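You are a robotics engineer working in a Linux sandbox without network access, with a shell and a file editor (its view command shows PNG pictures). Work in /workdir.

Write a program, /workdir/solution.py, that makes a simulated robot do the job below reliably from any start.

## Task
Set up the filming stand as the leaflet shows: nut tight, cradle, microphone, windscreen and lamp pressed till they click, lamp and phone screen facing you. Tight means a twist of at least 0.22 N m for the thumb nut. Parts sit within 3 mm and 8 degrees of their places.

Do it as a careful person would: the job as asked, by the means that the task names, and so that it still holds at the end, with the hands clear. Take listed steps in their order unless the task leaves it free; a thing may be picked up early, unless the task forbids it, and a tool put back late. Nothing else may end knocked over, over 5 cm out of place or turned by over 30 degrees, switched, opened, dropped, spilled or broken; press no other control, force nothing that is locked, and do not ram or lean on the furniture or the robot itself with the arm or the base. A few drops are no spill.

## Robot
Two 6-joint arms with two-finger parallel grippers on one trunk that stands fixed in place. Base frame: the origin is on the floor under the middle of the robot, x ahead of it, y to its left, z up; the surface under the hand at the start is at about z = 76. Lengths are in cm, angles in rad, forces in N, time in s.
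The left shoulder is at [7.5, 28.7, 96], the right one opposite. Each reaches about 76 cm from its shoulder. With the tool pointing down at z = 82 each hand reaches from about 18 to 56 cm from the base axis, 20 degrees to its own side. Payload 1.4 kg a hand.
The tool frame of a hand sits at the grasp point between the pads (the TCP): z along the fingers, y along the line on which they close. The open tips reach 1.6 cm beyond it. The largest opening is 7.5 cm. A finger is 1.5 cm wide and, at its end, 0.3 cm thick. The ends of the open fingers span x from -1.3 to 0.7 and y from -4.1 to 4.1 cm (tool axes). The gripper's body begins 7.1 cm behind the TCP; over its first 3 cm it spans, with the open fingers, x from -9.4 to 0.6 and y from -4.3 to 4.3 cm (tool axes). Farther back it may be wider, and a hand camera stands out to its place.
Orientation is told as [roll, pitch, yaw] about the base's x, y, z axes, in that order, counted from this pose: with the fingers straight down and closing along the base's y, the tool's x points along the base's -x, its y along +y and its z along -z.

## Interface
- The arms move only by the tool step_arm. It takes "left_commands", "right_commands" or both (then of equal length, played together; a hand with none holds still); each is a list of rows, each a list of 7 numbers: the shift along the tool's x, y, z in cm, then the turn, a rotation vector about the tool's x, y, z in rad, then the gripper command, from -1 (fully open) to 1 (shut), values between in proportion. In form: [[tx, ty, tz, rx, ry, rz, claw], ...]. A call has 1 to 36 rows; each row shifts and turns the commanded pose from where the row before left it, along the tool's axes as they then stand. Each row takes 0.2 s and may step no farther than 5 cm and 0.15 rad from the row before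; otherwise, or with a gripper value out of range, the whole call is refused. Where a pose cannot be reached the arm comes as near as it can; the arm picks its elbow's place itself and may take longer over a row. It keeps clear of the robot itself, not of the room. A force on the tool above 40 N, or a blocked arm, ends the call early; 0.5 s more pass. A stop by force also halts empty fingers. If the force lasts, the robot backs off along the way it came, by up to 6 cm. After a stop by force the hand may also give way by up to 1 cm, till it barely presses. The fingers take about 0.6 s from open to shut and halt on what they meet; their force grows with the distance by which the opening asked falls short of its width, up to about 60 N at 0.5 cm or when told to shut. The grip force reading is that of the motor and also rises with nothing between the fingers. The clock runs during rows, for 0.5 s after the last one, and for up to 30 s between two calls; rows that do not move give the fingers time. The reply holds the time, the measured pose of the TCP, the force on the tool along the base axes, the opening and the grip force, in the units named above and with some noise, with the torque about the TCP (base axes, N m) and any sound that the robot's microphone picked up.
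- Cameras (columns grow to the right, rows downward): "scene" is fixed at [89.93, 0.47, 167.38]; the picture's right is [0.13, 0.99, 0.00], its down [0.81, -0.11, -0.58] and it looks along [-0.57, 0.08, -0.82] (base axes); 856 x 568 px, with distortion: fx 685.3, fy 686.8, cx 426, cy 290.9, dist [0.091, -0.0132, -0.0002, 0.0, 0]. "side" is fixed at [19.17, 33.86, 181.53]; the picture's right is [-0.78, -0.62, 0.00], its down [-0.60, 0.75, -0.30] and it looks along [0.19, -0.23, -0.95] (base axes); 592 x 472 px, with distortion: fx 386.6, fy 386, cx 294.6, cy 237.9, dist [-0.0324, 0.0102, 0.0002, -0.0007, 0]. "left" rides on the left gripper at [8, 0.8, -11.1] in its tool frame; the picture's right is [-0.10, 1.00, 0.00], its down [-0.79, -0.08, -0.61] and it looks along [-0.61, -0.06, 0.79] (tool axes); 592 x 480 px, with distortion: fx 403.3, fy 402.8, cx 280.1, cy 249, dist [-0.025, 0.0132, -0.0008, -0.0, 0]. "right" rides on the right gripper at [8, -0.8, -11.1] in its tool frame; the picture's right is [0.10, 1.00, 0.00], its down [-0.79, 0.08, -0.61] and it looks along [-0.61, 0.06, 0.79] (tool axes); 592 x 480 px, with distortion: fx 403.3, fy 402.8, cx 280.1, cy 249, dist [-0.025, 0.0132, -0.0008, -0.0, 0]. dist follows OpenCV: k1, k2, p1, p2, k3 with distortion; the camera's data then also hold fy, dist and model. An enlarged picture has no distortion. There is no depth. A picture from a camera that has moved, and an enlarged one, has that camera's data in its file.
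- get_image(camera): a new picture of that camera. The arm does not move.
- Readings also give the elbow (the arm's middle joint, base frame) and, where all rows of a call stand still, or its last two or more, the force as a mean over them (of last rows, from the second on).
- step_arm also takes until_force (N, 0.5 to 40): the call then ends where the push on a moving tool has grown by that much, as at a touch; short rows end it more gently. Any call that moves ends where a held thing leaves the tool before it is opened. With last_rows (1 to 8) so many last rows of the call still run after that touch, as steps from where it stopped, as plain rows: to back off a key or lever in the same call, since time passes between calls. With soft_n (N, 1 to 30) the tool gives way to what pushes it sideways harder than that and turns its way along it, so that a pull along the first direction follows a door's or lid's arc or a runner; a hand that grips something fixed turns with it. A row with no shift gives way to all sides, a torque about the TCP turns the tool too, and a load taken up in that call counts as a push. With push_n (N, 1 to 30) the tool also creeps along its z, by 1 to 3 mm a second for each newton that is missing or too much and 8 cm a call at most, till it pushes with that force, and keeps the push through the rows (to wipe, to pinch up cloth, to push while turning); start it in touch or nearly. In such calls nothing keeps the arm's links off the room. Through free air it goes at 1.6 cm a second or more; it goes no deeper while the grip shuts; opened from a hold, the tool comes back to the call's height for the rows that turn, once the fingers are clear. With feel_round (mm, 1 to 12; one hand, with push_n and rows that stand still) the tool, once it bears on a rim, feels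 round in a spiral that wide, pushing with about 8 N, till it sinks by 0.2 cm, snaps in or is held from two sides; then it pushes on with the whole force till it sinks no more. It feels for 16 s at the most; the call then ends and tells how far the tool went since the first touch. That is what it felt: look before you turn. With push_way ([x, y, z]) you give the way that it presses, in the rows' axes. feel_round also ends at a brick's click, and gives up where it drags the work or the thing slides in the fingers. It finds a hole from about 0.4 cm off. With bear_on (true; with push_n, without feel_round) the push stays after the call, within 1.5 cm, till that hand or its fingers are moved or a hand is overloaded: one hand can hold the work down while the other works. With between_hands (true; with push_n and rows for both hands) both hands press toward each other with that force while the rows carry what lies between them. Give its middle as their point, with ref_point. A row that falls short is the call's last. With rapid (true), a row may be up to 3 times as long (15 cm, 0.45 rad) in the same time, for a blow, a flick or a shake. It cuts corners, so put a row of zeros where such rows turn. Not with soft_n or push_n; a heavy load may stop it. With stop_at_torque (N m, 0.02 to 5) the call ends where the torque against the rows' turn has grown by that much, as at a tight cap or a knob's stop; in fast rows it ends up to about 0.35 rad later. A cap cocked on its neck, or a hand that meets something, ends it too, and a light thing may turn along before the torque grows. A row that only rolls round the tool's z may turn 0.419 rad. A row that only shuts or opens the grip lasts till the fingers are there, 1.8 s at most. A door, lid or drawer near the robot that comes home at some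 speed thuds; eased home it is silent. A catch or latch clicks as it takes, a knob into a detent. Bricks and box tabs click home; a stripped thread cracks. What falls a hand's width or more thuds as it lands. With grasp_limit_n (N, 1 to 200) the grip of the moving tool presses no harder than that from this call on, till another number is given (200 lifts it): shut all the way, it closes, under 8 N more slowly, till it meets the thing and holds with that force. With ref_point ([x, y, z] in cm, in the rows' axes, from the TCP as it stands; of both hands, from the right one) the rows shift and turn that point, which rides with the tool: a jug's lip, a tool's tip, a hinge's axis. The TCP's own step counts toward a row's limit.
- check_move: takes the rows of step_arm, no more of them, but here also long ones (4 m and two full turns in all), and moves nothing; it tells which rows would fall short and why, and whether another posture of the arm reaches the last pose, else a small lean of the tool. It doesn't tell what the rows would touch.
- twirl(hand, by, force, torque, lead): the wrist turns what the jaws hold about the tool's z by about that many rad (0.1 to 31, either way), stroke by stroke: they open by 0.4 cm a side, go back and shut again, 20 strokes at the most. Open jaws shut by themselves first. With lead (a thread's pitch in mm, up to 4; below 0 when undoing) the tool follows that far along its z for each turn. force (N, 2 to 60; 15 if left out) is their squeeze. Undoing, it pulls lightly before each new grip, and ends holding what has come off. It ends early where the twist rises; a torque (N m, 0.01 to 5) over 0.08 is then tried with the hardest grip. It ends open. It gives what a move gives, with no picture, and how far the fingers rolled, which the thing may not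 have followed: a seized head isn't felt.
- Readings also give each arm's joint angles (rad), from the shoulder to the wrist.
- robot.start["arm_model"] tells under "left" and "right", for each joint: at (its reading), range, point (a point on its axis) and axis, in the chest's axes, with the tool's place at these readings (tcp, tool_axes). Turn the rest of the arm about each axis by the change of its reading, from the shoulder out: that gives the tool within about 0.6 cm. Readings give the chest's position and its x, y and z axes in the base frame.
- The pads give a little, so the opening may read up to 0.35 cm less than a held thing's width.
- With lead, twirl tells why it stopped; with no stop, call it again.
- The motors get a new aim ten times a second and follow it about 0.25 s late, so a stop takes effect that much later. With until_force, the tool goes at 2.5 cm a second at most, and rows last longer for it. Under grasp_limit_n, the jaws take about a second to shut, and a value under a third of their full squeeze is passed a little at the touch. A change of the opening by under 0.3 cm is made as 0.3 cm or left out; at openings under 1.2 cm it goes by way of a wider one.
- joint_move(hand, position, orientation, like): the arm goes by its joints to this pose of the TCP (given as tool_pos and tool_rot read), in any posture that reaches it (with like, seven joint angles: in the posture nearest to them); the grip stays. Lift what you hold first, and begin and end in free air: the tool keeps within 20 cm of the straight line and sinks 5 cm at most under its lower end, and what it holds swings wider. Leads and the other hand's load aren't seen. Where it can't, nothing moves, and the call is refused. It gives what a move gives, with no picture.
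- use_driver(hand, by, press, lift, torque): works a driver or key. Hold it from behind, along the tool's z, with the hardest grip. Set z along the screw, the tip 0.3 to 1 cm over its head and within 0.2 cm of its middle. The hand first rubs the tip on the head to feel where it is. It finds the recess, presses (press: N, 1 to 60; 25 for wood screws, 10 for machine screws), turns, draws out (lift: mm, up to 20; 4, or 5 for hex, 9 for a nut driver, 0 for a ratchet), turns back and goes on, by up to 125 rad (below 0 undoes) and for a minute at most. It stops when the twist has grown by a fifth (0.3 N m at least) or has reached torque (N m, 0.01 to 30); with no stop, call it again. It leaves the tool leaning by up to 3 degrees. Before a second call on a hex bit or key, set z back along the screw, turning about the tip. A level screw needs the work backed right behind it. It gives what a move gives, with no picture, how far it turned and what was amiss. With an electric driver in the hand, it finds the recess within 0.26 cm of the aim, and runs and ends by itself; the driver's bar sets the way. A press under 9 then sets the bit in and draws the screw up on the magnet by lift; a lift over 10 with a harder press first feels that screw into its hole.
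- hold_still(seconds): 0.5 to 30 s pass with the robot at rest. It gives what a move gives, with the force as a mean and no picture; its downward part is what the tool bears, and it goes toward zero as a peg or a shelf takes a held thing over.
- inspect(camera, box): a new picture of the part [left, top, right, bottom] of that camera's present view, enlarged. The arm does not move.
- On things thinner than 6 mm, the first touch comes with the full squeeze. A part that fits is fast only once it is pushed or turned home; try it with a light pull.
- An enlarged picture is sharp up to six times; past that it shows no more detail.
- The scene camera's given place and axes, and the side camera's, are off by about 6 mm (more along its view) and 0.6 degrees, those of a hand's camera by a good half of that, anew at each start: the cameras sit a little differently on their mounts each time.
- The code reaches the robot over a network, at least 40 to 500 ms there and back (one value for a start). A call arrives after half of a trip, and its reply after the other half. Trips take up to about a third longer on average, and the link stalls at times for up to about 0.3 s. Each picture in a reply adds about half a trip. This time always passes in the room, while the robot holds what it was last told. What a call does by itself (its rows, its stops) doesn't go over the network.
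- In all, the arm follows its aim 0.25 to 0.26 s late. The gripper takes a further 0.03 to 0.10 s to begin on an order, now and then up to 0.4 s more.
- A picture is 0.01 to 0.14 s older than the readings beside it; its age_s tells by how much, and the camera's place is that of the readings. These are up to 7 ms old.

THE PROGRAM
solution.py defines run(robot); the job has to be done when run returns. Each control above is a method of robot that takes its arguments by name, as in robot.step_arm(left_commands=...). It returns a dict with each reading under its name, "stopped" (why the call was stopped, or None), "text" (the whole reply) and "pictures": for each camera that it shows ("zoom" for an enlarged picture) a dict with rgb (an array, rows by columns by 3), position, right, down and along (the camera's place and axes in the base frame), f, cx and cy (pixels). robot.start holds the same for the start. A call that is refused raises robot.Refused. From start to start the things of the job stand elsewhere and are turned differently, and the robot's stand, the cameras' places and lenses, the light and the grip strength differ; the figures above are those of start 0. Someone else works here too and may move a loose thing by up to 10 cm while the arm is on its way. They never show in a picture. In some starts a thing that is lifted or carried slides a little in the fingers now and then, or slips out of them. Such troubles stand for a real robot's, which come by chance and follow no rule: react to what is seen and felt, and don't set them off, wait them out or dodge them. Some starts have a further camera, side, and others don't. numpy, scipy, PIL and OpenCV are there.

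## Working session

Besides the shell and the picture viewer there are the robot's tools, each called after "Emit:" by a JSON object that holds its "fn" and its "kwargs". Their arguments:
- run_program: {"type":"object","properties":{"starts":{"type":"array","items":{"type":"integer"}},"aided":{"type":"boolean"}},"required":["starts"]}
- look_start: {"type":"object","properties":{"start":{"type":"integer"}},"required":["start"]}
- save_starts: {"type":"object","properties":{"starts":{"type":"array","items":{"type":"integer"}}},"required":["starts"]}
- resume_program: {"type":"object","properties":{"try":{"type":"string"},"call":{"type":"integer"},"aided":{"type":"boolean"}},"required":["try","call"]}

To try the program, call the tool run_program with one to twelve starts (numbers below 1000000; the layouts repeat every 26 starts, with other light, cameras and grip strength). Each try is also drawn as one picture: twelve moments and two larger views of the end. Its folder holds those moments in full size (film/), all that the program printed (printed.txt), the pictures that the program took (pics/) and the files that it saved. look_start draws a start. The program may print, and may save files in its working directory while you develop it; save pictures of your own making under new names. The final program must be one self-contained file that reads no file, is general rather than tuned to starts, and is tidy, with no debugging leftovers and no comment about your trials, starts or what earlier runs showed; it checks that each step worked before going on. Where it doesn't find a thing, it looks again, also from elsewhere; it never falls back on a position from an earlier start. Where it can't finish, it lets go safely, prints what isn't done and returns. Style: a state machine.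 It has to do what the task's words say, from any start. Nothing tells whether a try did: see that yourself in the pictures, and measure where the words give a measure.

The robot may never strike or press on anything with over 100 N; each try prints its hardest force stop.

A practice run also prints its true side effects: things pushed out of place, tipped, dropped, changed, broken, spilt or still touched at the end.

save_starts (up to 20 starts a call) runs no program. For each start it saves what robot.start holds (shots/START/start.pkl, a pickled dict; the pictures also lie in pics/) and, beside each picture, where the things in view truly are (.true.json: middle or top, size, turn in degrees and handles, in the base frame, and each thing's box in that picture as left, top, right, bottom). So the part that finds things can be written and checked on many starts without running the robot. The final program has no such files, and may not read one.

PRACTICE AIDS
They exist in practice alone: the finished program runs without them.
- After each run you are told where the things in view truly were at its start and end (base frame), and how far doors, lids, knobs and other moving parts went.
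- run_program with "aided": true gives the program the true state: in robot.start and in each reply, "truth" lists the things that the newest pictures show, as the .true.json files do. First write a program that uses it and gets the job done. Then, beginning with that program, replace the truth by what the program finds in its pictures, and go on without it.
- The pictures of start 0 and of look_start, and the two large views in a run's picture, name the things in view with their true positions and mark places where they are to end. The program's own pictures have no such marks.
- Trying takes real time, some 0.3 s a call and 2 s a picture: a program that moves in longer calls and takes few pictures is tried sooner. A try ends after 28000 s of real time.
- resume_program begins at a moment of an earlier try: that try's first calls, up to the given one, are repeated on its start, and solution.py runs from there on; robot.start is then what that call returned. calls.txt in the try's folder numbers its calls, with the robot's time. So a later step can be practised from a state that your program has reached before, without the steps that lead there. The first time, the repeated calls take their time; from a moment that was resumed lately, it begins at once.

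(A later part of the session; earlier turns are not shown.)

```bash
cd /workdir && cat src/head.py src/shape.py src/parts.py src/grasp.py
```

```text
"""Sets up the filming stand with two soft arms.

Every thing, camera and arm has a pose in one shared estimate (Belief), which is corrected by fitting the
things' edges to pictures (Fit). Arm drives a hand to a true pose against its joints' friction, Planner picks
grasps and ways, and Job is the state machine that works through the leaflet. Lengths are in cm.
"""
import contextlib
import functools
import itertools
import math
import re
from collections import namedtuple

import cv2
import numpy as np
from scipy.spatial import ConvexHull, cKDTree
from scipy.spatial.transform import Rotation

HANDS = ('left', 'right')
X, Y, Z = np.eye(3)
TOOL_DOWN = np.diag([-1.0, 1.0, -1.0])


# ---------------------------------------------------------------- shapes

DARK, LIGHT, RED, METAL, WOOD = range(5)
TONES = np.array([[-1, 0], [1, 0], [0, 1], [0, 0], [0, 0.6]])  # brightness and redness


def circle(radius, sides=48):
    a = np.arange(sides) * 2 * math.pi / sides
    return radius * np.c_[np.cos(a), np.sin(a)]


def rectangle(depth, width, corner=0.0, steps=4):
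    quadrants = [(1, 1), (-1, 1), (-1, -1), (1, -1)]
    if not corner:
        return np.array(quadrants) * [depth / 2, width / 2]
    arc = np.linspace(0, math.pi / 2, steps + 1)
    return np.vstack([np.multiply(s, [depth / 2 - corner, width / 2 - corner])
                      + corner * np.c_[np.cos(arc + k * math.pi / 2), np.sin(arc + k * math.pi / 2)]
                      for k, s in enumerate(quadrants)])


def inset(outline, by):
    """A convex outline with each side moved inward."""
    side = unit(np.roll(outline, -1, 0) - outline)
    inward = np.c_[-side[:, 1], side[:, 0]]
    before = np.roll(inward, 1, 0)
    return outline + by * (inward + before) / (1 + (inward * before).sum(1, keepdims=True))


def at_height(outline, z):
    return np.c_[outline, np.full(len(outline), float(z))]


def prism(outline, profile):
    """Rings of an outline, for a profile of (inset, height)."""
    return np.array([at_height(inset(outline, by), z) for by, z in profile])


def lathe(profile, sides=48):
    """Rings of a turned body, for a profile of (radius, height)."""
    return np.array([at_height(circle(r, sides), z) for r, z in profile])


def box(x, y, z):
    """Rings of a box with these spans."""
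    return prism(rectangle(x[1] - x[0], y[1] - y[0]) + [np.mean(x), np.mean(y)], [(0, z[0]), (0, z[1])])


def rod(a, b, radius):
    """Rings of a rod from a to b."""
    axes = np.linalg.svd(np.subtract(b, a)[None])[2][1:]
    return np.array([end + circle(radius, 8) @ axes for end in (a, b)])


def rounded(bottom, top, radius):
    """Profile of a slab with rounded rims."""
    arc = [(radius * (1 - math.sin(a)), radius * (1 - math.cos(a))) for a in np.linspace(0, math.pi / 2, 4)]
    return [(by, bottom + h) for by, h in arc] + [(by, top - h) for by, h in arc[::-1]]


class Shape:
    """A thing's edges (to find it in pictures), convex solids (for hiding and clearance) and points on them."""

    def __init__(self, grain=0.5):
        self.ends, self.normals = np.zeros((2, 0, 2, 3))
        self.tones, self.drawn = np.zeros((0, 2), int), np.zeros(0, bool)
        self.grain, self.solids, self.corners, self.cloud = grain, [], [], np.zeros((0, 3))

    def edges(self, a, b, left, right, tones, T, creases=True):
        """Edges from a to b, with the normals and tones of the faces to their left and right."""
        ends = np.stack([a, b], -2).reshape(-1, 2, 3)
        normals = np.stack([np.broadcast_to(n, np.shape(a)) for n in (left, right)], -2).reshape(-1, 2, 3)
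        tones = np.stack([np.broadcast_to(t, np.shape(a)[:-1]) for t in tones], -1).reshape(-1, 2)
        sharp = creases & ((normals[:, 0] * normals[:, 1]).sum(1) < 0.55)
        self.drawn = np.r_[self.drawn, sharp | (tones[:, 0] != tones[:, 1])]
        self.ends = np.concatenate([self.ends, apply(T, ends)])
        self.normals = np.concatenate([self.normals, normals @ T[:3, :3].T])
        self.tones = np.concatenate([self.tones, tones])
        return self

    def solid(self, rings, T=np.eye(4)):
        """The convex solid round these rings."""
        rings = apply(T, rings)
        points = rings.reshape(-1, 3)
        self.corners.append(points)
        planes = np.unique(ConvexHull(points).equations.round(3), axis=0)
        self.solids.append((planes, points.mean(0), length(points - points.mean(0)).max()))
        spans = [*zip(points, np.roll(rings, 1, 1).reshape(-1, 3)), *zip(points, rings[1:].reshape(-1, 3))]
        dense = np.vstack([np.linspace(a, b, 2 + int(length(b - a) / self.grain)) for a, b in spans])
        self.cloud = np.r_[self.cloud, dense[np.unique((dense / self.grain * 2).round(), axis=0, return_index=True)[1]]]
        self.half = np.ptp(self.cloud, axis=0) / 2
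        self.middle = self.cloud.min(0) + self.half
        return self

    def loft(self, rings, tone, T=np.eye(4), solid=True, base=None, creases=True):
        """A skin over rings, from the lowest up; base is the tone of a surface that it rises from."""
        ahead = np.roll(rings, -1, 1)
        faces = unit(np.cross(ahead[1:] - rings[:-1], rings[1:] - ahead[:-1]))
        band = np.broadcast_to(tone, len(faces))
        cap = np.broadcast_to(Z, faces[:1].shape)
        skin = np.concatenate([-cap if base is None else cap, faces, cap])
        tones = np.r_[band[0] if base is None else base, band, band[-1]][:, None]
        self.edges(rings, ahead, skin[1:], skin[:-1], (tones[1:], tones[:-1]), T, creases)
        self.edges(rings[:-1], rings[1:], np.roll(faces, 1, 1), faces, (band[:, None], band[:, None]), T, creases)
        return self.solid(rings[:, ::max(1, rings.shape[1] // 16)], T) if solid else self

    def mark(self, outline, z, inside, outside, T=np.eye(4)):
        """A patch or a hole's rim on a face that looks up."""
        ring = at_height(outline, z)
        return self.edges(ring, np.roll(ring, -1, 0), Z, Z, (inside, outside), T)

    def hides(self, eye, points, grow=-0.04):
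        """Which points are hidden from the eye (both in the shape's frame)."""
        hidden = np.zeros(len(points), bool)
        rays = points - eye
        ways = unit(rays)
        for planes, middle, radius in self.solids:
            offset = middle - eye
            near = np.flatnonzero(offset @ offset - np.maximum(ways @ offset, 0) ** 2 < (radius + abs(grow)) ** 2)
            if len(near):
                slope = rays[near] @ planes[:, :3].T
                cut = (grow - planes[:, 3] - planes[:, :3] @ eye) / np.where(np.abs(slope) < 1e-9, 1e-9, slope)
                enter = np.where(slope <= -1e-9, cut, 0).max(1)
                leave = np.where(slope > -1e-9, cut, 1).min(1)
                hidden[near] |= (0 < enter) & (enter < np.minimum(leave, 1))
        return hidden

    def distance(self, points, most):
        """For each list of points (in the shape's frame), about how far the nearest lies outside it."""
        gaps = np.full(len(points), float(most))
        owner, k = np.nonzero((np.abs(points - self.middle) < self.half + most).all(-1))
        points = points[owner, k]
        for planes, middle, radius in self.solids if len(owner) else ():
            near = np.flatnonzero(((points - middle) ** 2).sum(1) < (radius + most) ** 2)
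            np.minimum.at(gaps, owner[near], (points[near] @ planes[:, :3].T + planes[:, 3]).max(1))
        return gaps

    def gap(self, other, poses, most):
        """How far another shape keeps from this one at each of these poses (in this one's frame)."""
        gaps = np.full(len(poses), float(most))
        spans = np.abs(poses[:, :3, :3]) @ other.half
        near = (np.abs(apply(poses, other.middle) - self.middle) < self.half + spans + most).all(1)
        if near.any():
            gaps[near] = np.minimum(self.distance(apply(poses[near], other.cloud), most),
                                    other.distance(apply(inv(poses[near]), self.cloud), most))
        return gaps


# ---------------------------------------------------------------- the kit (z is up from each part's base)

POST, RING = np.array([2.8, 0, 0]), np.array([-2.8, 0, 1.43])  # on the foot
UPRIGHT = turn(-Y, 90)  # stands a slab on its edge, its face toward -x
EGG = np.array([[1.65 * math.sin(a) * (1 - 0.22 * math.cos(a)), -2.5 * math.cos(a)] for a in np.arange(16) * math.pi / 8])


def wedge(near, far, depth):
    return np.array([[depth, far], [-depth, near], [-depth, -near], [depth, -far]]) / 2


def board_shape():
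    shape = Shape(1.0).loft(box((-17, 17), (-43, 43), (-0.9, 0)), METAL)
    for y in (7, -9):
        shape.loft(prism(rectangle(5.95, 0.95), [(0, 0), (0, 0.93), (0.1, 1.03)]), WOOD, pose([-12, y, 0]), base=METAL)
    for T, outline, hole in ((pose([-4, -22, 0]), rectangle(3.2, 4.4), rectangle(1.13, 1.13)),
                             (pose([-4, 18, 0]), rectangle(3.2, 3.2), circle(0.47))):
        shape.loft(prism(outline, [(0, 0), (0, 1.21)]), WOOD, T, base=METAL).mark(hole, 1.21, DARK, METAL, T)
    shape.loft(prism(rectangle(9.2, 2.8), [(0, 0), (0, 2.2)]), WOOD, pose([7.5, -32, 0]), base=METAL)
    shape.solid(box((-0.5, 0.5), (-0.5, 0.5), (1.18, 3.4)), pose([7, 30, 0]))
    return shape.loft(lathe([(2.17, 0), (2.17, 1.18)]), WOOD, pose([7, 30, 0]), base=METAL)


def foot_shape():
    T = pose(POST)
    shape = Shape().loft(prism(rectangle(12, 19, 1.82), rounded(0, 1.43, 0.16)), DARK)
    shape.loft(lathe([(1.99, 1.43), (1.99, 1.82), (1.29, 2.23)]), DARK, T, base=DARK)
    shape.loft(lathe([(1.29, 2.23), (1.29, 5.97), (1.19, 6.07)]), DARK, T, base=DARK)
    shape.loft(prism(wedge(1.88, 1.15, 1.42), [(0, 6.07), (0, 6.76), (0.1, 7.03)]), METAL, T, base=DARK)
    shape.loft(lathe([(0.59, 7.03), (0.59, 9.0)]), METAL, T, base=METAL)
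    shape.loft(prism(rectangle(0.545, 1.0), [(0, 9.2), (0, 11.25), (0.08, 11.4)]), METAL, T, base=METAL)
    rim = prism(EGG, [(-0.37, 0), (-0.37, 0.4), (-0.05, 0.4), (-0.05, 0), (0.3, 0)])
    for k in range(len(EGG)):
        shape.solid(rim[:4, [k - 1, k]].swapaxes(0, 1), pose(RING))
    return shape.loft(rim, [RED, RED, RED, DARK], pose(RING), solid=False, base=DARK)


def remote_shape():
    return Shape().loft(prism(EGG, [(0, 0), (0, 1.17)]), LIGHT).mark(circle(0.8) + [0, 0.71], 1.24, RED, LIGHT)


def bar_shape():
    outline = np.array([[1.5, -15.9], [1.5, 11.3], [0.8, 11.9], [-0.8, 11.9], [-1.5, 11.3], [-1.5, -15.9]])
    shape = Shape().loft(prism(outline, [(0, 0), (0, 1)]), METAL)
    shape.mark(wedge(2.01, 1.26, 1.48), 1, DARK, METAL).mark(rectangle(1.15, 1.15) + [0, -13.47], 1, DARK, METAL)
    for radius, inside, outside in ((1.06, RED, METAL), (0.55, METAL, RED), (0.435, DARK, METAL)):
        shape.mark(circle(radius) + [0, 10.5], 1.02, inside, outside)
    return shape


def nut_shape():
    return Shape().loft(lathe([(1.61, 0), (1.73, 0.12), (1.73, 1.4), (1.61, 1.52)]), RED).mark(circle(0.62), 1.52, DARK, METAL)


def cradle_shape():
    shape = Shape().loft(prism(rectangle(1.59, 7.9), [(0, 0), (0, 3.16)]), DARK).mark(rectangle(0.92, 7.28), 3.16, DARK, METAL)
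    return shape.loft(prism(rectangle(1.11, 1.11), [(0.07, -0.91), (0, -0.66), (0, 0)]), METAL)


def microphone_shape():
    body = lathe([(0.95, 0), (1.03, 0.08), (1.03, 3.02), (1.03, 3.33), (1.03, 3.94), (0.95, 4.02)])
    shape = Shape().loft(body, [DARK, DARK, RED, DARK, DARK]).loft(lathe([(0.29, -0.9), (0.36, -0.71), (0.36, 0)]), METAL)
    return shape.loft(lathe([(0.8, 4.02), (0.8, 5.78), (0.52, 6.22)]), METAL, base=DARK)


def windscreen_shape(squash=np.zeros(3)):
    """The foam, shrunk along a way by that vector's length."""
    rings = lathe([(1.5, 0), (1.7, 0.3), (1.7, 2.19), (1.55, 3.1), (1.09, 3.77), (0.05, 4.0)])
    return Shape().loft(rings - ((rings - 2 * Z) @ unit(squash))[..., None] * squash, RED)


def phone_shape():
    return Shape().loft(prism(rectangle(14.52, 7.0), [(-0.06, -0.26), (0, 0.38), (0.1, 0.38)]), [RED, DARK], pose(7.35 * Z) @ UPRIGHT)


def lamp_shape():
    T = pose(11.35 * Z) @ UPRIGHT
    outer = [(7.72, -0.96), (7.92, -0.88), (8.0, -0.68), (8.0, 0.39), (8.0, 0.65), (7.88, 0.94), (7.59, 1.06)]
    rings = lathe([(5.89, -0.96), *outer, *[(13.61 - r, z) for r, z in outer[::-1]]], 64)
    shape = Shape(0.8).loft(rings, [DARK] * 4 + [LIGHT] * 7 + [DARK] * 3, T, solid=False, creases=False)
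    for k in range(0, 64, 4):
        shape.solid(rings[[1, 3, 5, 7, 8, 10, 12, 14]][:, [k, (k + 4) % 64]].swapaxes(0, 1), T)
    return shape.loft(lathe([(1.18, 0), (1.18, 3.2)]), DARK)


# ---------------------------------------------------------------- the leaflet's steps, and how each part can be held

Grasp = namedtuple('Grasp', 'T width cost depth slack', defaults=[3.5, 0.0])  # T is the tool's pose in the part's frame
Step = namedtuple('Step', 'part on seat turns entry snug sway squeeze fasten weight lift', defaults=[None, 0.0, 1.2])
LYING = turn(Y, 90)
RESTS = dict(remote=pose(), nut=pose(), windscreen=pose(),
             cradle=pose([-1.58, 0, 0.795]) @ LYING, microphone=pose([-2.0, 0, 1.03]) @ LYING)
STEPS = [  # seat on the part that bears it; turns that look alike; heights at which it meets and binds; tilt allowed
    Step('remote', 'foot', pose(RING), 1, 0.4, 0.22, 6, squeeze=20),
    Step('bar', 'foot', pose(POST + 6.07 * Z), 1, 5.33, 0.0, 18, squeeze=60, weight=2.0),
    Step('nut', 'foot', pose(POST + 7.05 * Z), 24, 4.35, 1.05, 6, squeeze=20, fasten='tighten'),
    Step('cradle', 'bar', pose([0, -13.47, 1]), 2, 0.85, 0.58, 6, squeeze=45, fasten='press', weight=0.3),
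    Step('microphone', 'bar', pose([0, 10.5, 1]), 24, 0.85, 0.5, 6, squeeze=45, fasten='press', weight=0.4),
    Step('windscreen', 'microphone', pose(4.02 * Z), 24, 2.25, 0.9, 7, squeeze=12, fasten='press'),
    Step('phone', 'cradle', pose(0.42 * Z), 1, 2.74, 0.0, 6, squeeze=40, weight=1.7, lift=3.4),
    Step('lamp', 'foot', pose(POST + 9.25 * Z), 1, 2.15, 0.9, 6, squeeze=50, fasten='press', weight=1.6, lift=3.4)]
LEANS = (-30, -15, 0, 12, 24, 34, 44)


def pinch(point, heading, lean, roll=0.0, deep=1.0):
    """The tool's pose with a point between its pads, this deep from their tips."""
    return tool_pose(point, heading, lean, roll) @ pose([0.1 + 0.3 * max(deep - 0.6, 0), 0, deep - 1.66])


def low_pinch(point, heading, lean, deep=0.6, tilt=0.0, width=0.0):
    """A pinch above a point, with the lower fingertip down at its height; tilt leans the hand toward one finger."""
    T = pose(point) @ turn(Z, heading) @ turn(X, tilt) @ pinch((0, 0, 0), 0, lean, deep=deep)
    tips = np.vstack([(FINGER.reshape(-1, 3) + Y * (width / 2 + 0.6)) * [1, side, 1] for side in (1, -1)])
    rise = point[2] - apply(T, tips)[:, 2].min()
    return pose(-rise * T[:3, 2] / -T[2, 2] if tilt else rise * Z) @ T


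def lean_cost(lean):
    return (max(lean - 20, 0) / 35) ** 2 + (min(lean, 0) / 35) ** 2


def remote_grasps():
    for heading, lean, tilt in itertools.product(range(0, 360, 15), LEANS, (0, -10, 10)):
        way, slant = turn(Z, heading)[:2, 1], abs(heading % 180 - 90)
        across = (EGG - [0, 0.45]) @ way
        point, width = [*([0, 0.45] + way * (across.max() + across.min()) / 2), 0.2 if slant or tilt else 0.6], np.ptp(across)
        cost = lean_cost(lean) + 5 * bool(slant or tilt) + 2 * math.sin(math.radians(2 * slant)) + 0.2 * abs(tilt)
        yield Grasp(low_pinch(point, heading, lean, 0.45, tilt, width), width, cost)


def round_grasps(width, floor, middle):
    for heading, lean in itertools.product(range(0, 360, 15), LEANS):
        yield Grasp(low_pinch([0, 0, floor], heading, lean, 0.7), width, lean_cost(lean))
    for heading, lean, side in itertools.product((0, 180), range(55, 131, 15), (1, -1)):
        yield Grasp(pinch([0, 0, middle], heading, side * lean, deep=0.7), width, 4.0)


def bar_grasps():
    for y, heading, lean in itertools.product((-5, -2.5, 0, 2.5), (90, -90), LEANS):
        low, cost = low_pinch([0, y, 0.2], heading, lean), lean_cost(lean) + 0.1 * abs(y + 1)
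        yield Grasp(pinch([0, y, 0.5], heading, lean), 3.0, cost)
        yield Grasp(low, 3.0, cost + 3)
        yield Grasp(pose(Z) @ turn(Y, 180) @ low, 3.0, cost + 5)
    for y, heading, roll in itertools.product((-9, -6, -3.5, 3.5, 6), (-40, -20, 0, 20, 40, 160, 180, 200), (90, -90)):
        yield Grasp(pinch([0, y, 0.5], heading, 90, roll, 1.2), 1.0, 0.5 + 0.1 * abs(y + 1) + 3 * (heading > 90))


def cradle_grasps():
    lying = inv(RESTS['cradle'])
    for y, heading, lean in itertools.product((-3.7, -3.35, -1.9, 1.9, 3.35, 3.7), (90, -90), LEANS):
        yield Grasp(lying @ low_pinch([0, y, 0.25], heading, lean), 3.16, lean_cost(lean) + 0.03 * y * y + 2 * (abs(y) > 3.5))
    for y, heading, lean, tilt in itertools.product((-2.2, 2.2), (90, -90), (0, 24), (-16, 16)):
        yield Grasp(lying @ low_pinch([0, y, 0.2], heading, lean, tilt=tilt, width=3.5), 3.5, 6.0)
    for y, heading, lean in itertools.product((-2.6, 0, 2.6), (90, -90), range(-165, 181, 15)):
        yield Grasp(pinch([0, y, 1.9], heading, lean), 1.59, 0.4 * abs(y) + 5 * (abs(lean) > 90))


def microphone_grasps():
    lying = inv(RESTS['microphone'])
    for x, heading, lean in itertools.product((-0.6, 0.6, 1.4), (0, 180), (-40, *LEANS)):
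        yield Grasp(lying @ low_pinch([x, 0, 0.22], heading, lean, 0.8), 2.06, 0.5 * lean_cost(lean) + 0.3 * abs(x))
    for x, heading, lean, tilt in itertools.product((-0.6, 1.0), (0, 180), (-20, 0, 24), (-18, 18)):
        yield Grasp(lying @ pose(1.03 * Z) @ turn(X, tilt) @ pose(-1.03 * Z) @ low_pinch([x, 0, 0.66], heading, lean, 0.5),
                    2.06, 3.0, slack=0.15)
    for heading, lean in itertools.product((-25, 25, 155, 205), (-20, 0, 24, 40)):
        yield Grasp(lying @ low_pinch([0.3, 0, 0.22], heading, lean, 0.8), 2.9, 6.0)


def phone_grasps():
    points = [(y, z) for y in (-1.6, 1.6) for z in (3.0, 7.3, 10.3)] + [(0, 12.4)]
    for (y, z), heading, lean in itertools.product(points, (90, -90), range(-150, 181, 20)):
        yield Grasp(pinch([0, y, z], heading, lean, deep=1.5), 0.8, 0.1 * math.hypot(y, z - 7.3))
    for z, heading, lean in itertools.product((5.0, 7.3, 10.0, 12.5), (0, 180), range(-130, 131, 20)):
        yield Grasp(pinch([0, 0, z], heading, lean), 7.2, 2.0 + 0.1 * abs(z - 7.3))
    for z, side, heading, lean in itertools.product((5.0, 7.3, 9.6), (90, -90), (0, 180), LEANS):
        yield Grasp(pose(z * Z) @ turn(Y, side) @ low_pinch([0, 0, -0.22], heading, lean), 7.2, 4.0 + lean_cost(lean) + 0.1 * abs(z - 7.3))


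def lamp_grasps():
    for hour in (0, 1, 2, 3, 4, 5, 7, 8, 9, 10, 11):
        dial, cost = pose(11.35 * Z) @ turn(X, 30 * hour), 5.5 * math.sin(hour * math.pi / 6) ** 2
        for heading, lean in itertools.product((90, -90), range(-60, 61, 15)):
            yield Grasp(dial @ pinch([0, 0, 6.8], heading, lean, deep=1.2), 2.02, min(2 * cost, 5.5) + 0.3)
        for heading, roll in itertools.product(range(-50, 51, 10), (90, -90)):
            front = dial @ pinch([0, 0, 6.75], heading, 90, roll, 0.6) @ pose(0.5 * X)
            yield Grasp(front, 2.5, cost + 0.5 + (heading / 60) ** 2)
            if heading in (-20, 0, 20):
                yield Grasp(turn(Z, 180) @ front, 2.5, 6.0)


GRASPS = dict(remote=remote_grasps, bar=bar_grasps, nut=lambda: round_grasps(3.46, 0.3, 0.9), cradle=cradle_grasps,
              microphone=microphone_grasps, windscreen=lambda: round_grasps(3.4, 0.6, 1.5), phone=phone_grasps, lamp=lamp_grasps)
```

```bash
cd /workdir && cat src/arm.py src/plan.py
```

```text
# ---------------------------------------------------------------- moving the arms

class Setback(Exception):
    """A step went wrong in a way that another try may mend."""


class Arm:
    """One arm. Its joints are springs with friction, so each aim is led by the lag that its joint will show."""
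    STIFFNESS = np.array([8000, 8000, 8000, 1000, 1000, 1000])  # N cm / rad
    MOST_WOUND = 0.55  # rad; beyond this the arm counts as blocked

    def __init__(self, robot, belief, side):
        start = robot.start
        self.robot, self.belief, self.side, self.sign = robot, belief, side, 1 if side == 'left' else -1
        self.chain = Chain(start['arm_model'][side], np.array(start['chest position']))
        self.aim = self.read_pose(start)
        mount = inv(self.aim) @ camera_pose(start['pictures'][side])
        self.base = Frame(belief, 'base').loosen(0.1, 0.05, pose(self.chain.points[0]))
        self.flange = Flange(belief, self.base, self.chain, [0.7, 0.7, 0.7, 1.8, 1.8, 2.5])
        self.hand = Frame(belief, 'palm', self.flange, shape=palm_shape(mount), blur=0.3)
        self.camera = Frame(belief, side, self.hand, mount).loosen(0.25, 0.2)
        self.fingers = [Frame(belief, 'finger', self.hand, shape=finger_shape(s), blur=0.03) for s in (1, -1)]
        self.links = [Frame(belief, 'link', self.base, shape=shape, blur=0.5) for shape in link_shapes(self.chain)]
        self.bodies = [self.hand, *self.fingers, *self.links]
        self.lens = Lens(start['pictures'][side], self.camera)
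        self.lag = np.radians([[0, 0.28], [0.12, 0.58], [-0.35, 0.55], [0.15, 0.45], [0.05, 0.33], [0, 0.38]])  # sag, friction
        self.lag_doubt = np.tile(np.diag(np.radians([0.3, 0.15]) ** 2), (6, 1, 1))
        self.claw, self.load, self.clicked = -1.0, np.zeros(6), False
        self.weight, self.centre = 0.0, np.zeros(3)  # of what the hand bears
        self.partner = None
        self.read(start)

    @property
    def q(self):
        return self.flange.reading

    def read_pose(self, reply):
        return pose(reply[self.side + '_tool_pos'], Rotation.from_euler('xyz', reply[self.side + '_tool_rot']).as_matrix() @ TOOL_DOWN)

    def read(self, reply):
        """Takes in a reply's readings; the farther the arm went, the less its last sighting counts."""
        q = self.chain.inverse(self.read_pose(reply))
        moved = length(q - self.q)
        self.flange.reading, self.width = q, reply[self.side + '_grip_width']
        self.force, self.torque = np.array(reply[self.side + '_wrist_force']), np.array(reply[self.side + '_ft_torque'])
        keep = math.exp(-moved / 0.6 - 0.03 * (moved > 0.001))
        self.hand.value = between(np.eye(4), self.hand.value, keep)
        self.hand.fade(keep)
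        self.hand.loosen(0.1 * math.sqrt(1 - keep ** 2), 0.3 * math.sqrt(1 - keep ** 2))
        self.lag_doubt += np.diag([0.004, 0.001]) ** 2 * moved + np.diag([0.0003, 0.0001]) ** 2
        for finger, s in zip(self.fingers, (1, -1)):
            finger.value = pose(Y * s * self.width / 2)
        for link, T in zip(self.links, self.chain.links(q + self.flange.value)[1:]):
            link.value = T
        self.belief.refresh()

    def joints_for(self, T):
        """The readings at which the hand truly has this pose."""
        return self.chain.inverse(inv(self.base.T) @ T @ inv(self.hand.value)) - self.flange.value

    def pose_at(self, q):
        return self.base.T @ self.chain.forward(q + self.flange.value) @ self.hand.value

    def placed(self, q, width):
        """Palm, fingers and links for a stack of readings: each a shape, its poses and the margin that it needs."""
        hand, links = self.pose_at(q), self.base.T @ self.chain.links(q + self.flange.value)
        fingers = [(f.shape, hand @ pose(np.multiply.outer(s * width / 2, Y)), 0.0) for f, s in zip(self.fingers, (1, -1))]
        return [(self.hand.shape, hand, 0.5), *fingers, *[(link.shape, links[:, k + 1], 0.8) for k, link in enumerate(self.links)]]

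    def obstacles(self, q, width):
        return [(shape, poses[0], margin + 0.5) for shape, poses, margin in self.placed(q[None], width)]

    @staticmethod
    def sweep(change):
        """About how far the hand's parts move for a change of the joints."""
        return length(change * [50, 50, 45, 25, 22, 13])

    def send(self, aims, **options):
        """Plays these commanded poses."""
        for first in range(0, len(aims), 36):
            chunk = aims[first:first + 36]
            steps = inv(np.array([self.aim, *chunk[:-1]])) @ chunk
            rows = np.c_[steps[:, :3, 3], rotvec(steps[:, :3, :3]), np.full(len(steps), self.claw)]
            reply = self.robot.step_arm(**{self.side + '_commands': rows.tolist()}, **options)
            self.read(reply)
            if length(self.partner.chain.inverse(self.partner.read_pose(reply)) - self.partner.q) > 0.005:
                self.partner.read(reply)
            self.aim = chunk[-1]
            for sound in re.findall('snap|click|pop', str(reply.get('heard'))):
                self.clicked = sound != 'pop'
            if reply['stopped'] or 'out of reach' in reply['text']:
                self.partner.anchor(reply)
                self.anchor(reply)
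                raise Setback(reply['stopped'] or f'the {self.side} hand fell short')

    def anchor(self, reply):
        """After a call that was cut short, makes the place where the arm stands its commanded pose."""
        self.aim, self.load = self.read_pose(reply), np.zeros(6)
        with contextlib.suppress(self.robot.Refused):
            self.read(self.robot.joint_move(hand=self.side, position=reply[self.side + '_tool_pos'],
                                            orientation=reply[self.side + '_tool_rot'], like=reply[self.side + '_joint angles']))

    def droop(self, q, centre):
        """How far the joints give for each newton that the hand bears at a point of its frame."""
        wrench = np.concatenate(np.broadcast_arrays(Z, np.cross(apply(self.chain.forward(q), centre), Z)), -1)
        return (wrench[..., None, :] @ self.chain.twists(q))[..., 0, :] / self.STIFFNESS

    def take_weight(self, weight, centre):
        """Winds the joints up for a weight at a point, or unwinds them, so that the hand stays where it is."""
        change, self.centre = weight - self.weight, apply(inv(self.hand.T), centre)
        given = change * self.droop(self.q, self.centre)
        if abs(change) > 0.6:
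            self.follow([self.q] * 3, np.outer([1 / 3, 2 / 3, 1], given))
            self.load = np.zeros(6)
        self.weight = weight
        self.belief.covariance[self.flange.slot, self.flange.slot] += np.diag(0.3 * given) ** 2
        self.lag_doubt[:, 0, 0] += (0.2 * given) ** 2

    def follow(self, path, load=None):
        """Follows a path of readings; load is how far the joints are to be wound up against a contact."""
        (sag, friction), droops = self.lag.T, self.weight * self.droop(np.array([self.q, *path]), self.centre)
        before, anchor, last = self.q, self.q, self.chain.inverse(self.aim)
        lead, commands = np.clip(last - self.q - sag - droops[0] - self.load, -friction - 0.004, friction + 0.004), []
        for target, droop, wound in zip(path, droops[1:], np.broadcast_to(0 if load is None else load, np.shape(path))):
            way = np.sign(target - anchor) * (np.abs(target - anchor) > 0.0006)
            least = np.where(np.abs(target - before) < 0.006, np.maximum(friction, way * lead), friction)
            lead, anchor = np.where(way, way * least, lead), np.where(way, target, anchor)
            command = target + sag + droop + lead + wound
            command = np.clip(command, self.chain.limits[:, 0] + 0.01, self.chain.limits[:, 1] - 0.01)
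            A, B = self.chain.forward(np.array([last, command]))
            pieces = 1 + int(max(length(A[:3, 3] - B[:3, 3]) / 4.5, angle_between(A, B) / 7.8))
            commands.extend(np.linspace(last, command, pieces + 1)[1:])
            last = command
        asked, self.load = np.sign(lead) * (anchor - before) * (not self.load.any()), wound
        self.send(self.chain.forward(np.array(commands + [last])))
        if load is None:
            for j in np.flatnonzero(np.maximum(asked, np.sign(lead) * (self.q - before)) > 0.008):
                row = np.array([1, np.sign(lead[j])])
                gain = self.lag_doubt[j] @ row / (row @ self.lag_doubt[j] @ row + 0.002 ** 2)
                self.lag[j] += gain * np.clip(last[j] - self.q[j] - droop[j] - row @ self.lag[j], -0.02, 0.02)
                self.lag_doubt[j] -= np.outer(gain, row @ self.lag_doubt[j])
            self.lag[:, 1] = np.clip(self.lag[:, 1], 0.002, 0.025)

    def travel(self, vias):
        """Goes through these joint angles, easing in and out at each."""
        path = [self.q]
        for via in vias:
            rows = 3 + int(max(self.sweep(via - path[-1]) / 3.2, np.abs(via - path[-1]).max() / 0.085))
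            path.extend(path[-1] + np.outer(1 - np.cos(np.linspace(0, math.pi, rows + 1)[1:]), via - path[-1]) / 2)
        self.follow(np.array(path[1:]))

    def winding(self, force, point, torque=(0, 0, 0)):
        """How far the joints have to be wound up to put this force on a point, and this torque (N cm)."""
        return self.flange.twists().T @ np.r_[force, np.cross(point, force) + torque] / self.STIFFNESS

    def line(self, T, pace=1.0):
        """The readings on a straight way of the hand, with at most this many cm to a row."""
        rows = 1 + int(max(length(T[:3, 3] - self.hand.position), angle_between(T, self.hand.T) / 4) / pace)
        return self.joints_for(between(self.hand.T, T, np.arange(1, rows + 1) / rows))

    def settle(self, T, point=None, within=(0.08, 0.08, 0.2), degrees=1.2, tries=4):
        """Nudges the hand to a pose, till a point that rides with it (by default the TCP) is this near its place.

        A joint never stops just where it should, so each nudge uses only those joints that are worth that scatter."""
        local = np.zeros(3) if point is None else apply(inv(self.hand.T), point)
        scale = 1 / np.r_[np.broadcast_to(within, 3), np.radians([degrees] * 3)]
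        for left in range(tries, -1, -1):
            here = apply(self.hand.T, local)
            error = scale * np.r_[apply(T, local) - here, rotvec(T[:3, :3] @ self.hand.T[:3, :3].T)]
            if length(error) < 1 or not left:
                return length(error) < 1
            if length(error / scale * [1, 1, 1, 10, 10, 10]) > 0.6:
                self.follow(self.line(T, 0.7))
                continue
            effects = scale[:, None] * (adjoint(pose(-here)) @ self.flange.twists())
            choices = []
            for joints in itertools.product((0, 1), repeat=6):
                A = effects * joints
                step = np.linalg.solve(A.T @ A + 2000 * np.eye(6), A.T @ error)
                choices.append((length(error - A @ step) ** 2 + 2000 * step @ step + (A * A).sum() * 0.002 ** 2, step))
            self.follow([self.q + min(choices[1:], key=lambda choice: choice[0])[1]])

    def grip(self, width, force=None):
        self.claw = float(np.clip(1 - 2 * width / OPEN, -1, 1))
        self.send(np.array([self.aim] * (3 if force else 2)), **({'grasp_limit_n': force} if force else {}))


# ---------------------------------------------------------------- planning

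Hold = namedtuple('Hold', 'arm grasp')
Move = namedtuple('Move', 'hold goal aloft onward')  # who holds the part, where it is to go, and the move after that
PLAY = 1.4  # how much wider than a part the fingers open
FIRM = 27  # the hardest push on a part that is to click (N)
MAKESHIFT, NEVER = 5.0, 1000.0  # costs: of grasps that only serve to get a part out of a tight place; of what cannot be done


def backed(T, by):
    return T @ pose(-np.multiply.outer(by, Z))


def raised(T, by):
    return pose(np.multiply.outer(by, Z)) @ T


def clearance(bodies, obstacles, most):
    """The least gap, beyond their margins, between moving bodies and obstacles (each a shape, poses and a margin)."""
    gaps = np.full(len(bodies[0][1]), float(most))
    for other, place, spare in obstacles:
        back = inv(place)
        for shape, poses, margin in bodies:
            gaps = np.minimum(gaps, other.gap(shape, back @ poses, most + margin + spare) - margin - spare)
    return gaps


def tight_cost(gap, least, ample):
    return NEVER if gap < least else 2 * max(1 - gap / ample, 0) ** 2


def reach_costs(holds, poses, rise):
    """How near its limits the arm comes with each hold (rows) at each pose of the part (columns)."""
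    costs = np.zeros((len(holds), len(poses)), np.float32)
    for k, (arm, grasp) in enumerate(holds):
        tool = poses @ grasp.T
        q = arm.joints_for(np.array([tool, backed(tool, grasp.depth), raised(tool, rise)]))
        margin = (arm.chain.margin(q) + [[0], [0.04], [0.02]]).min(0)
        costs[k] = np.where((margin > 0.07 - 0.1 * grasp.slack) & (np.ptp(q, axis=0).max(-1) < 0.9), 0.25 / np.maximum(margin, 0.07), NEVER)
    return costs


def contact_cost(world, hold, thing, T, rise, play=PLAY):
    """How tight it is to hold a part at a pose, to raise it from there, and to come and go with open fingers."""
    (arm, grasp), obstacles = hold, world.obstacles([thing])
    poses = np.concatenate([backed(T @ grasp.T, grasp.depth * np.array([0, 0.5, 1])), raised(T @ grasp.T, rise * np.array([0.5, 1]))])
    palm, *bodies = arm.placed(arm.joints_for(poses), np.minimum(grasp.width + play * np.array([1, 1, 1, 0, 0]), OPEN))
    return (tight_cost(clearance(bodies[:2], obstacles, 0.4).min(), 0.1 - grasp.slack, 0.4)
            + tight_cost(clearance([palm] + bodies[2:], obstacles, 1.2).min(), 0.05 - grasp.slack, 1.2))


def handover_cost(world, thing, giver, taker, T):
    """How tight it is for one hand to take a part from the other at a pose."""
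    gaps = []
    for (arm, grasp), (other, grip) in ((giver, taker), (taker, giver)):
        poses = backed(T @ grasp.T, grasp.depth * np.array([0, 0.5, 1]))
        bodies = arm.placed(arm.joints_for(poses), min(grasp.width + PLAY, OPEN))
        gaps.append(clearance(bodies, other.obstacles(other.joints_for(T @ grip.T), grip.width), 2.0).min())
        if gaps[-1] < 0.3:
            return NEVER
        gaps.append(clearance(bodies + [(thing.shape, np.array([T] * 3), 0.0)], world.obstacles([thing]), 4.0).min() - 2)
        gaps.append(clearance(bodies[3:], [(thing.shape, T, 0.0)], 2.0).min())
    return tight_cost(min(gaps), 0.3, 2.0)


def crowding(holds):
    """For each pair of holds on a part in the air, how much the hands are in each other's way."""
    balls = np.array([[0, 0, 0.8, 1.0], [-1.5, 0, -2.5, 2.4], [-4, 0, -8, 6.0], [8, 0, -12, 2.2], [-4.4, 0, -17, 5]])
    middles = apply(np.array([hold.grasp.T for hold in holds]), balls[:, :3])
    gaps = functools.reduce(np.minimum, (length(middles[:, None, a] - middles[None, :, b]) - balls[a, 3] - balls[b, 3]
                                         for a, b in itertools.product(range(len(balls)), repeat=2)))
    sides = np.array([hold.arm.sign for hold in holds])
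    return np.where((gaps > 0.8) & (sides[:, None] != sides), 2 + 2 / np.maximum(gaps, 0.8), NEVER)


def usable_grasps(thing, arm):
    """The grasps of a part with which the hand itself keeps off it, each with the way that the fingers go in."""
    usable, part, depths = [], [(thing.shape, np.eye(4), 0.0)], np.arange(2.5, 8.1, 0.5)
    for grasp in GRASPS[thing.name]():
        poses = backed(grasp.T, np.array([0, 2.0]))
        fingers = [(f.shape, poses @ pose(Y * s * (grasp.width / 2 + 0.6)), 0.0) for f, s in zip(arm.fingers, (1, -1))]
        if clearance(fingers + [(arm.hand.shape, poses, 0.5)], part, 0.5).min() > 0.15:
            poses = backed(grasp.T, depths)
            gaps = clearance([(arm.fingers[0].shape, poses @ pose(Y * y), 0.0) for y in (0, -0.3)], part, 1.5)
            usable.append(grasp._replace(depth=depths[np.argmax((gaps > 1.2) | (depths > 7.9))]))
    return usable


def bar_shadow(world):
    """Points of the board that the mounted bar stands over."""
    return apply(world.things['foot'].T @ STEPS[1].seat, world.things['bar'].shape.cloud)[:, :2]


def resting_places(world, thing):
    """Free places on the board at which a part can be set down."""
    if thing.name not in RESTS:
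        return np.zeros((0, 4, 4))
    spots = world.board.T @ pose(np.mgrid[-11:9.1:4, -34:34.1:4, 0:1].reshape(3, -1).T)
    taken = np.vstack([apply(other.T, other.shape.cloud) for other in world.known() if other is not thing])
    free = cKDTree(taken[taken[:, 2] > world.board.position[2] + 0.5, :2]).query(spots[:, :2, 3])[0]
    free = np.minimum(free, cKDTree(bar_shadow(world)).query(spots[:, :2, 3])[0] - 2)
    on_foot = (np.abs(apply(inv(world.things['foot'].T), spots[:, :3, 3])[:, :2]) < [6, 10]).all(1)
    spots = spots[(free > thing.shape.half.max() + 2) & ~on_foot]
    spots = spots[np.argsort(np.abs(spots[:, 1, 3]))[:20]]
    return (spots[:, None] @ headings(thing, RESTS[thing.name])[::2] @ RESTS[thing.name]).reshape(-1, 4, 4)


def meeting_places(thing):
    """Poses in the air before the robot at which a part can change hands."""
    middles = np.random.default_rng(0).uniform([30, -10, 92], [46, 10, 108], (600, 3))
    return pose(middles, Rotation.random(600, random_state=0).as_matrix()) @ pose(-thing.shape.middle)


class Route:
    """The cheapest chain of holds from where a part is to one of its seats.

    Reach is tabled for all holds at once; clearance is costly, so it is added only along the chain that is ahead."""

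    def __init__(self, world, step, grasps, seats, shunned):
        self.world, self.thing, self.seats = world, world.things[step.part], seats
        self.lift, self.rise = step.lift, step.entry + 1.5
        holds = [Hold(arm, grasp) for arm in world.arms.values() for grasp in grasps]
        self.holder = world.holder(self.thing)
        if self.holder:
            held = inv(self.thing.value)
            like = min(grasps, key=lambda g: length(g.T[:3, 3] - held[:3, 3]) + angle_between(g.T, held) / 20)
            holds.append(Hold(self.holder, like._replace(T=held, slack=0.4)))
            first = np.r_[np.full(len(holds) - 1, NEVER), 0]
        else:
            first = reach_costs(holds, self.thing.T[None], self.lift)[:, 0]
        kept = [k for k, hold in enumerate(holds) if first[k] < NEVER or hold.grasp.cost < MAKESHIFT]
        self.holds, self.first = [holds[k] for k in kept], first[kept]
        self.shunned, tried = shunned, [move.hold for move in shunned]
        self.own = np.array([grasp.cost + 1.5 * sum(arm is other and angle_between(grasp.T, like.T) < 20 for other, like in tried)
                             for arm, grasp in self.holds])
        self.last = reach_costs(self.holds, seats, self.rise)
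        for k, (arm, grasp) in enumerate(self.holds):
            self.last[k] += NEVER * (grasp.cost >= MAKESHIFT and step.seat is not None)
            if step.fasten == 'press':
                give = np.abs(arm.droop(arm.joints_for(seats @ grasp.T), inv(grasp.T)[:3, 3])).max(-1)
                self.last[k] += 60 * give + 0.4 * np.maximum(FIRM - arm.MOST_WOUND / give, 0)
        self.passing, self.checked, self.chosen = None, set(), {}

    def table_passages(self):
        rests, meetings = resting_places(self.world, self.thing), meeting_places(self.thing)
        self.stations, self.crowding = np.concatenate([rests, meetings]), crowding(self.holds)
        self.aloft = np.arange(len(self.stations)) >= len(rests)
        self.through = np.c_[reach_costs(self.holds, rests, self.lift), reach_costs(self.holds, meetings, 0.0)]
        for move in self.shunned:
            self.through += length(self.stations[:, :3, 3] - move.goal[:3, 3]) < 5
        on_board, in_air = ([(part + row).min(1, initial=NEVER) for row in part] for part in np.hsplit(self.through, [len(rests)]))
        self.passing = 4 + np.minimum(on_board, in_air + self.crowding)

    def check(self, table, index, cost):
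        """Adds a test's result to a table's entry, once; tells whether it was there already."""
        if (id(table), index) in self.checked:
            return True
        self.checked.add((id(table), index))
        table[index] += cost()
        return False

    def passage(self, i, j):
        """Chooses where the part passes from one hold to the next; gives what that costs beyond the table's figure."""
        costs = lambda: self.through[i] + self.through[j] + self.aloft * self.crowding[i, j]
        best = NEVER
        for m in np.argsort(costs())[:8]:
            if costs()[m] < best - 0.5:
                extra = handover_cost(self.world, self.thing, self.holds[i], self.holds[j], self.stations[m]) if self.aloft[m] else 0
                for k in () if self.aloft[m] else (i, j):
                    self.check(self.through, (k, m), lambda: contact_cost(self.world, self.holds[k], self.thing, self.stations[m], self.lift))
                if costs()[m] + extra < best:
                    best, self.chosen[i, j] = costs()[m] + extra, m
        return max(4 + best - self.passing[i, j], 0)

    def cheapest(self):
        """The cheapest chain by the tables as they stand, and its cost."""
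        value = end = self.own + self.last.min(1)
        choices = []
        for _ in range(0 if self.passing is None else 2):
            onward = self.own[:, None] + self.passing + value
            choices.insert(0, np.where(end <= onward.min(1), -1, onward.argmin(1)))
            value = np.minimum(end, onward.min(1))
        chain = [int(np.argmin(self.first + value))]
        for choice in choices:
            if choice[chain[-1]] < 0:
                break
            chain.append(int(choice[chain[-1]]))
        return chain, (self.first + value).min()

    def solve(self):
        world, thing, holds = self.world, self.thing, self.holds
        while True:
            chain, cost = self.cheapest()
            a, z, pairs = chain[0], chain[-1], list(zip(chain, chain[1:]))
            seat = int(self.last[z].argmin())
            if self.passing is None and cost > 11:
                self.table_passages()
            elif cost >= NEVER:
                return None
            elif (self.check(self.first, a, lambda: 0 if self.holder else contact_cost(world, holds[a], thing, thing.T, self.lift))
                  and self.check(self.last, (z, seat), lambda: contact_cost(world, holds[z], thing, self.seats[seat], self.rise, 0.8))
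                  and all(self.check(self.passing, pair, lambda: self.passage(*pair)) for pair in pairs)):
                move = Move(holds[z], self.seats[seat], False, None)
                for i, j in pairs[::-1]:
                    move = Move(holds[i], self.stations[self.chosen[i, j]], self.aloft[self.chosen[i, j]], move)
                return move


def widest_stroke(world, nut):
    """The hold and the headings, clockwise, over which a hand can turn the nut the farthest."""
    angles, strokes = np.arange(210, -211, -5), []
    for arm, lean in itertools.product(world.arms.values(), (0, 12, 24, 34, 44, 54)):
        grasp = Grasp(low_pinch([0, 0, 0.4], 0, lean, 0.7), 3.46, 0.0, 5.0)
        tools = pose(nut.position) @ turn(Z, angles) @ grasp.T
        q = arm.joints_for(np.array([tools, raised(tools, -1.0), backed(tools, grasp.depth)]))
        good = (arm.chain.margin(q).min(0) > 0.12) & np.r_[False, np.abs(np.diff(q[0], axis=0)).max(1) < 0.3]
        if good.any():
            good[good] = clearance(arm.placed(q[0, good], grasp.width + PLAY), world.obstacles([nut]), 0.3) > 0.1
        strokes += [(Hold(arm, grasp), angles[a:b]) for a, b in np.flatnonzero(np.diff(np.r_[0, good, 0])).reshape(-1, 2)]
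    if not strokes:
        raise Setback('no hand can turn it')
    return max(strokes, key=lambda stroke: len(stroke[1]))


def lookout(world, arm, points):
    """A pose, well clear of all else, from which a hand sees the most of these points between its open fingers."""
    tips = np.mgrid[22:47:4, 12:49:6, 90:107:4].reshape(3, -1).T * [1, arm.sign, 1]
    way, other = points.mean(0) - tips, arm.partner
    poses = tool_pose(tips, np.degrees(np.arctan2(way[:, 1], way[:, 0])), 52 + np.degrees(np.arcsin(unit(way)[:, 2])))
    poses = poses[(arm.chain.margin(arm.joints_for(poses)) > 0.15) & (length(way) > 21)]
    q, eyes = arm.joints_for(poses), (poses @ arm.camera.value)[:, :3, 3]
    obstacles = world.obstacles() + other.obstacles(other.q, other.width)
    hidden = [np.any([shape.hides(apply(inv(T), eye), apply(inv(T), points)) for shape, T, _ in obstacles], 0).mean() for eye in eyes]
    across = length(np.cross(unit(eyes - points.mean(0)), unit(world.lenses['scene'].camera.position - points.mean(0))))
    room = clearance(arm.placed(q, OPEN), obstacles, 7.0)
    return poses[np.argmax((1 - np.array(hidden)) * (1 + across) + room / 4 - arm.sweep(q - arm.q) / 300)]


def free_way(world, arm, goal):
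    """Joint angles to pass through on a free way to a goal, with what the hand holds."""
    held = [thing for thing in world.known() if thing.parent is arm.hand]
    other = arm.partner
    obstacles = world.obstacles(held) + other.obstacles(other.q, other.width)

    def gaps(q):
        bodies = arm.placed(q, arm.width)
        load = [(thing.shape, bodies[0][1] @ thing.value, 0.0) for thing in held]
        return np.minimum(clearance(bodies + load, obstacles, 2.3), clearance(load, bodies[3:5], 2.3) if load else 2.3)

    def free(a, b):
        q = np.linspace(a, b, 3 + int(arm.sweep(b - a) / 2.5))
        needed = np.minimum((allowed + 0.15 * arm.sweep(q[:, None] - ends)).min(1), ample)
        return all((gaps(q[k::3]) >= needed[k::3]).all() for k in (1, 0, 2))

    def shortened(path):
        for share, side in ((1, 1), (0.5, 1), (0.5, -1), (0.25, 1), (0.25, -1)):
            for i in range(len(path) - 2, 0, -1):
                via = path[i] + share * (path[i + side] - path[i])
                if free(via, path[i - side]):
                    path[i:i + 1] = [via] * (share < 1)
        return path

    ends = np.array([arm.q, goal])
    allowed, ample = gaps(ends) - 0.25, 2.0
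    if free(*ends):
        return [goal]
    rng, trees = np.random.default_rng(0), ([[ends[0]]], [[ends[1]]])
    for k in range(800):
        grown, opposite, ample = trees[k % 2], trees[1 - k % 2], np.clip(2.4 - k / 150, 0.7, 2.0)
        branch = grown[rng.integers(len(grown))]
        toward = branch[-1] + rng.uniform(0, 0.4) * rng.integers(2) * (opposite[0][0] - branch[-1])
        shift = rng.normal([-4, 0, 6], [6, 6, 5]) * rng.uniform(0.3, 1.3) * [1, 1, rng.random() > 0.25]
        via = arm.joints_for(pose(shift) @ arm.pose_at(toward)) + rng.integers(2) * rng.normal(0, 0.002 * min(k, 150), 6)
        via = np.clip(via, *(arm.chain.limits + [0.12, -0.12]).T)
        if arm.chain.margin(via) < 0.05 or not free(branch[-1], via):
            continue
        grown.append(branch + [via])
        for rest in sorted(opposite, key=lambda b: arm.sweep(b[-1] - via))[:2]:
            if free(via, rest[-1]):
                return shortened((grown[-1] + rest[::-1])[::1 if k % 2 == 0 else -1])[1:]
    raise Setback(f'the {arm.side} arm has no free way')
```

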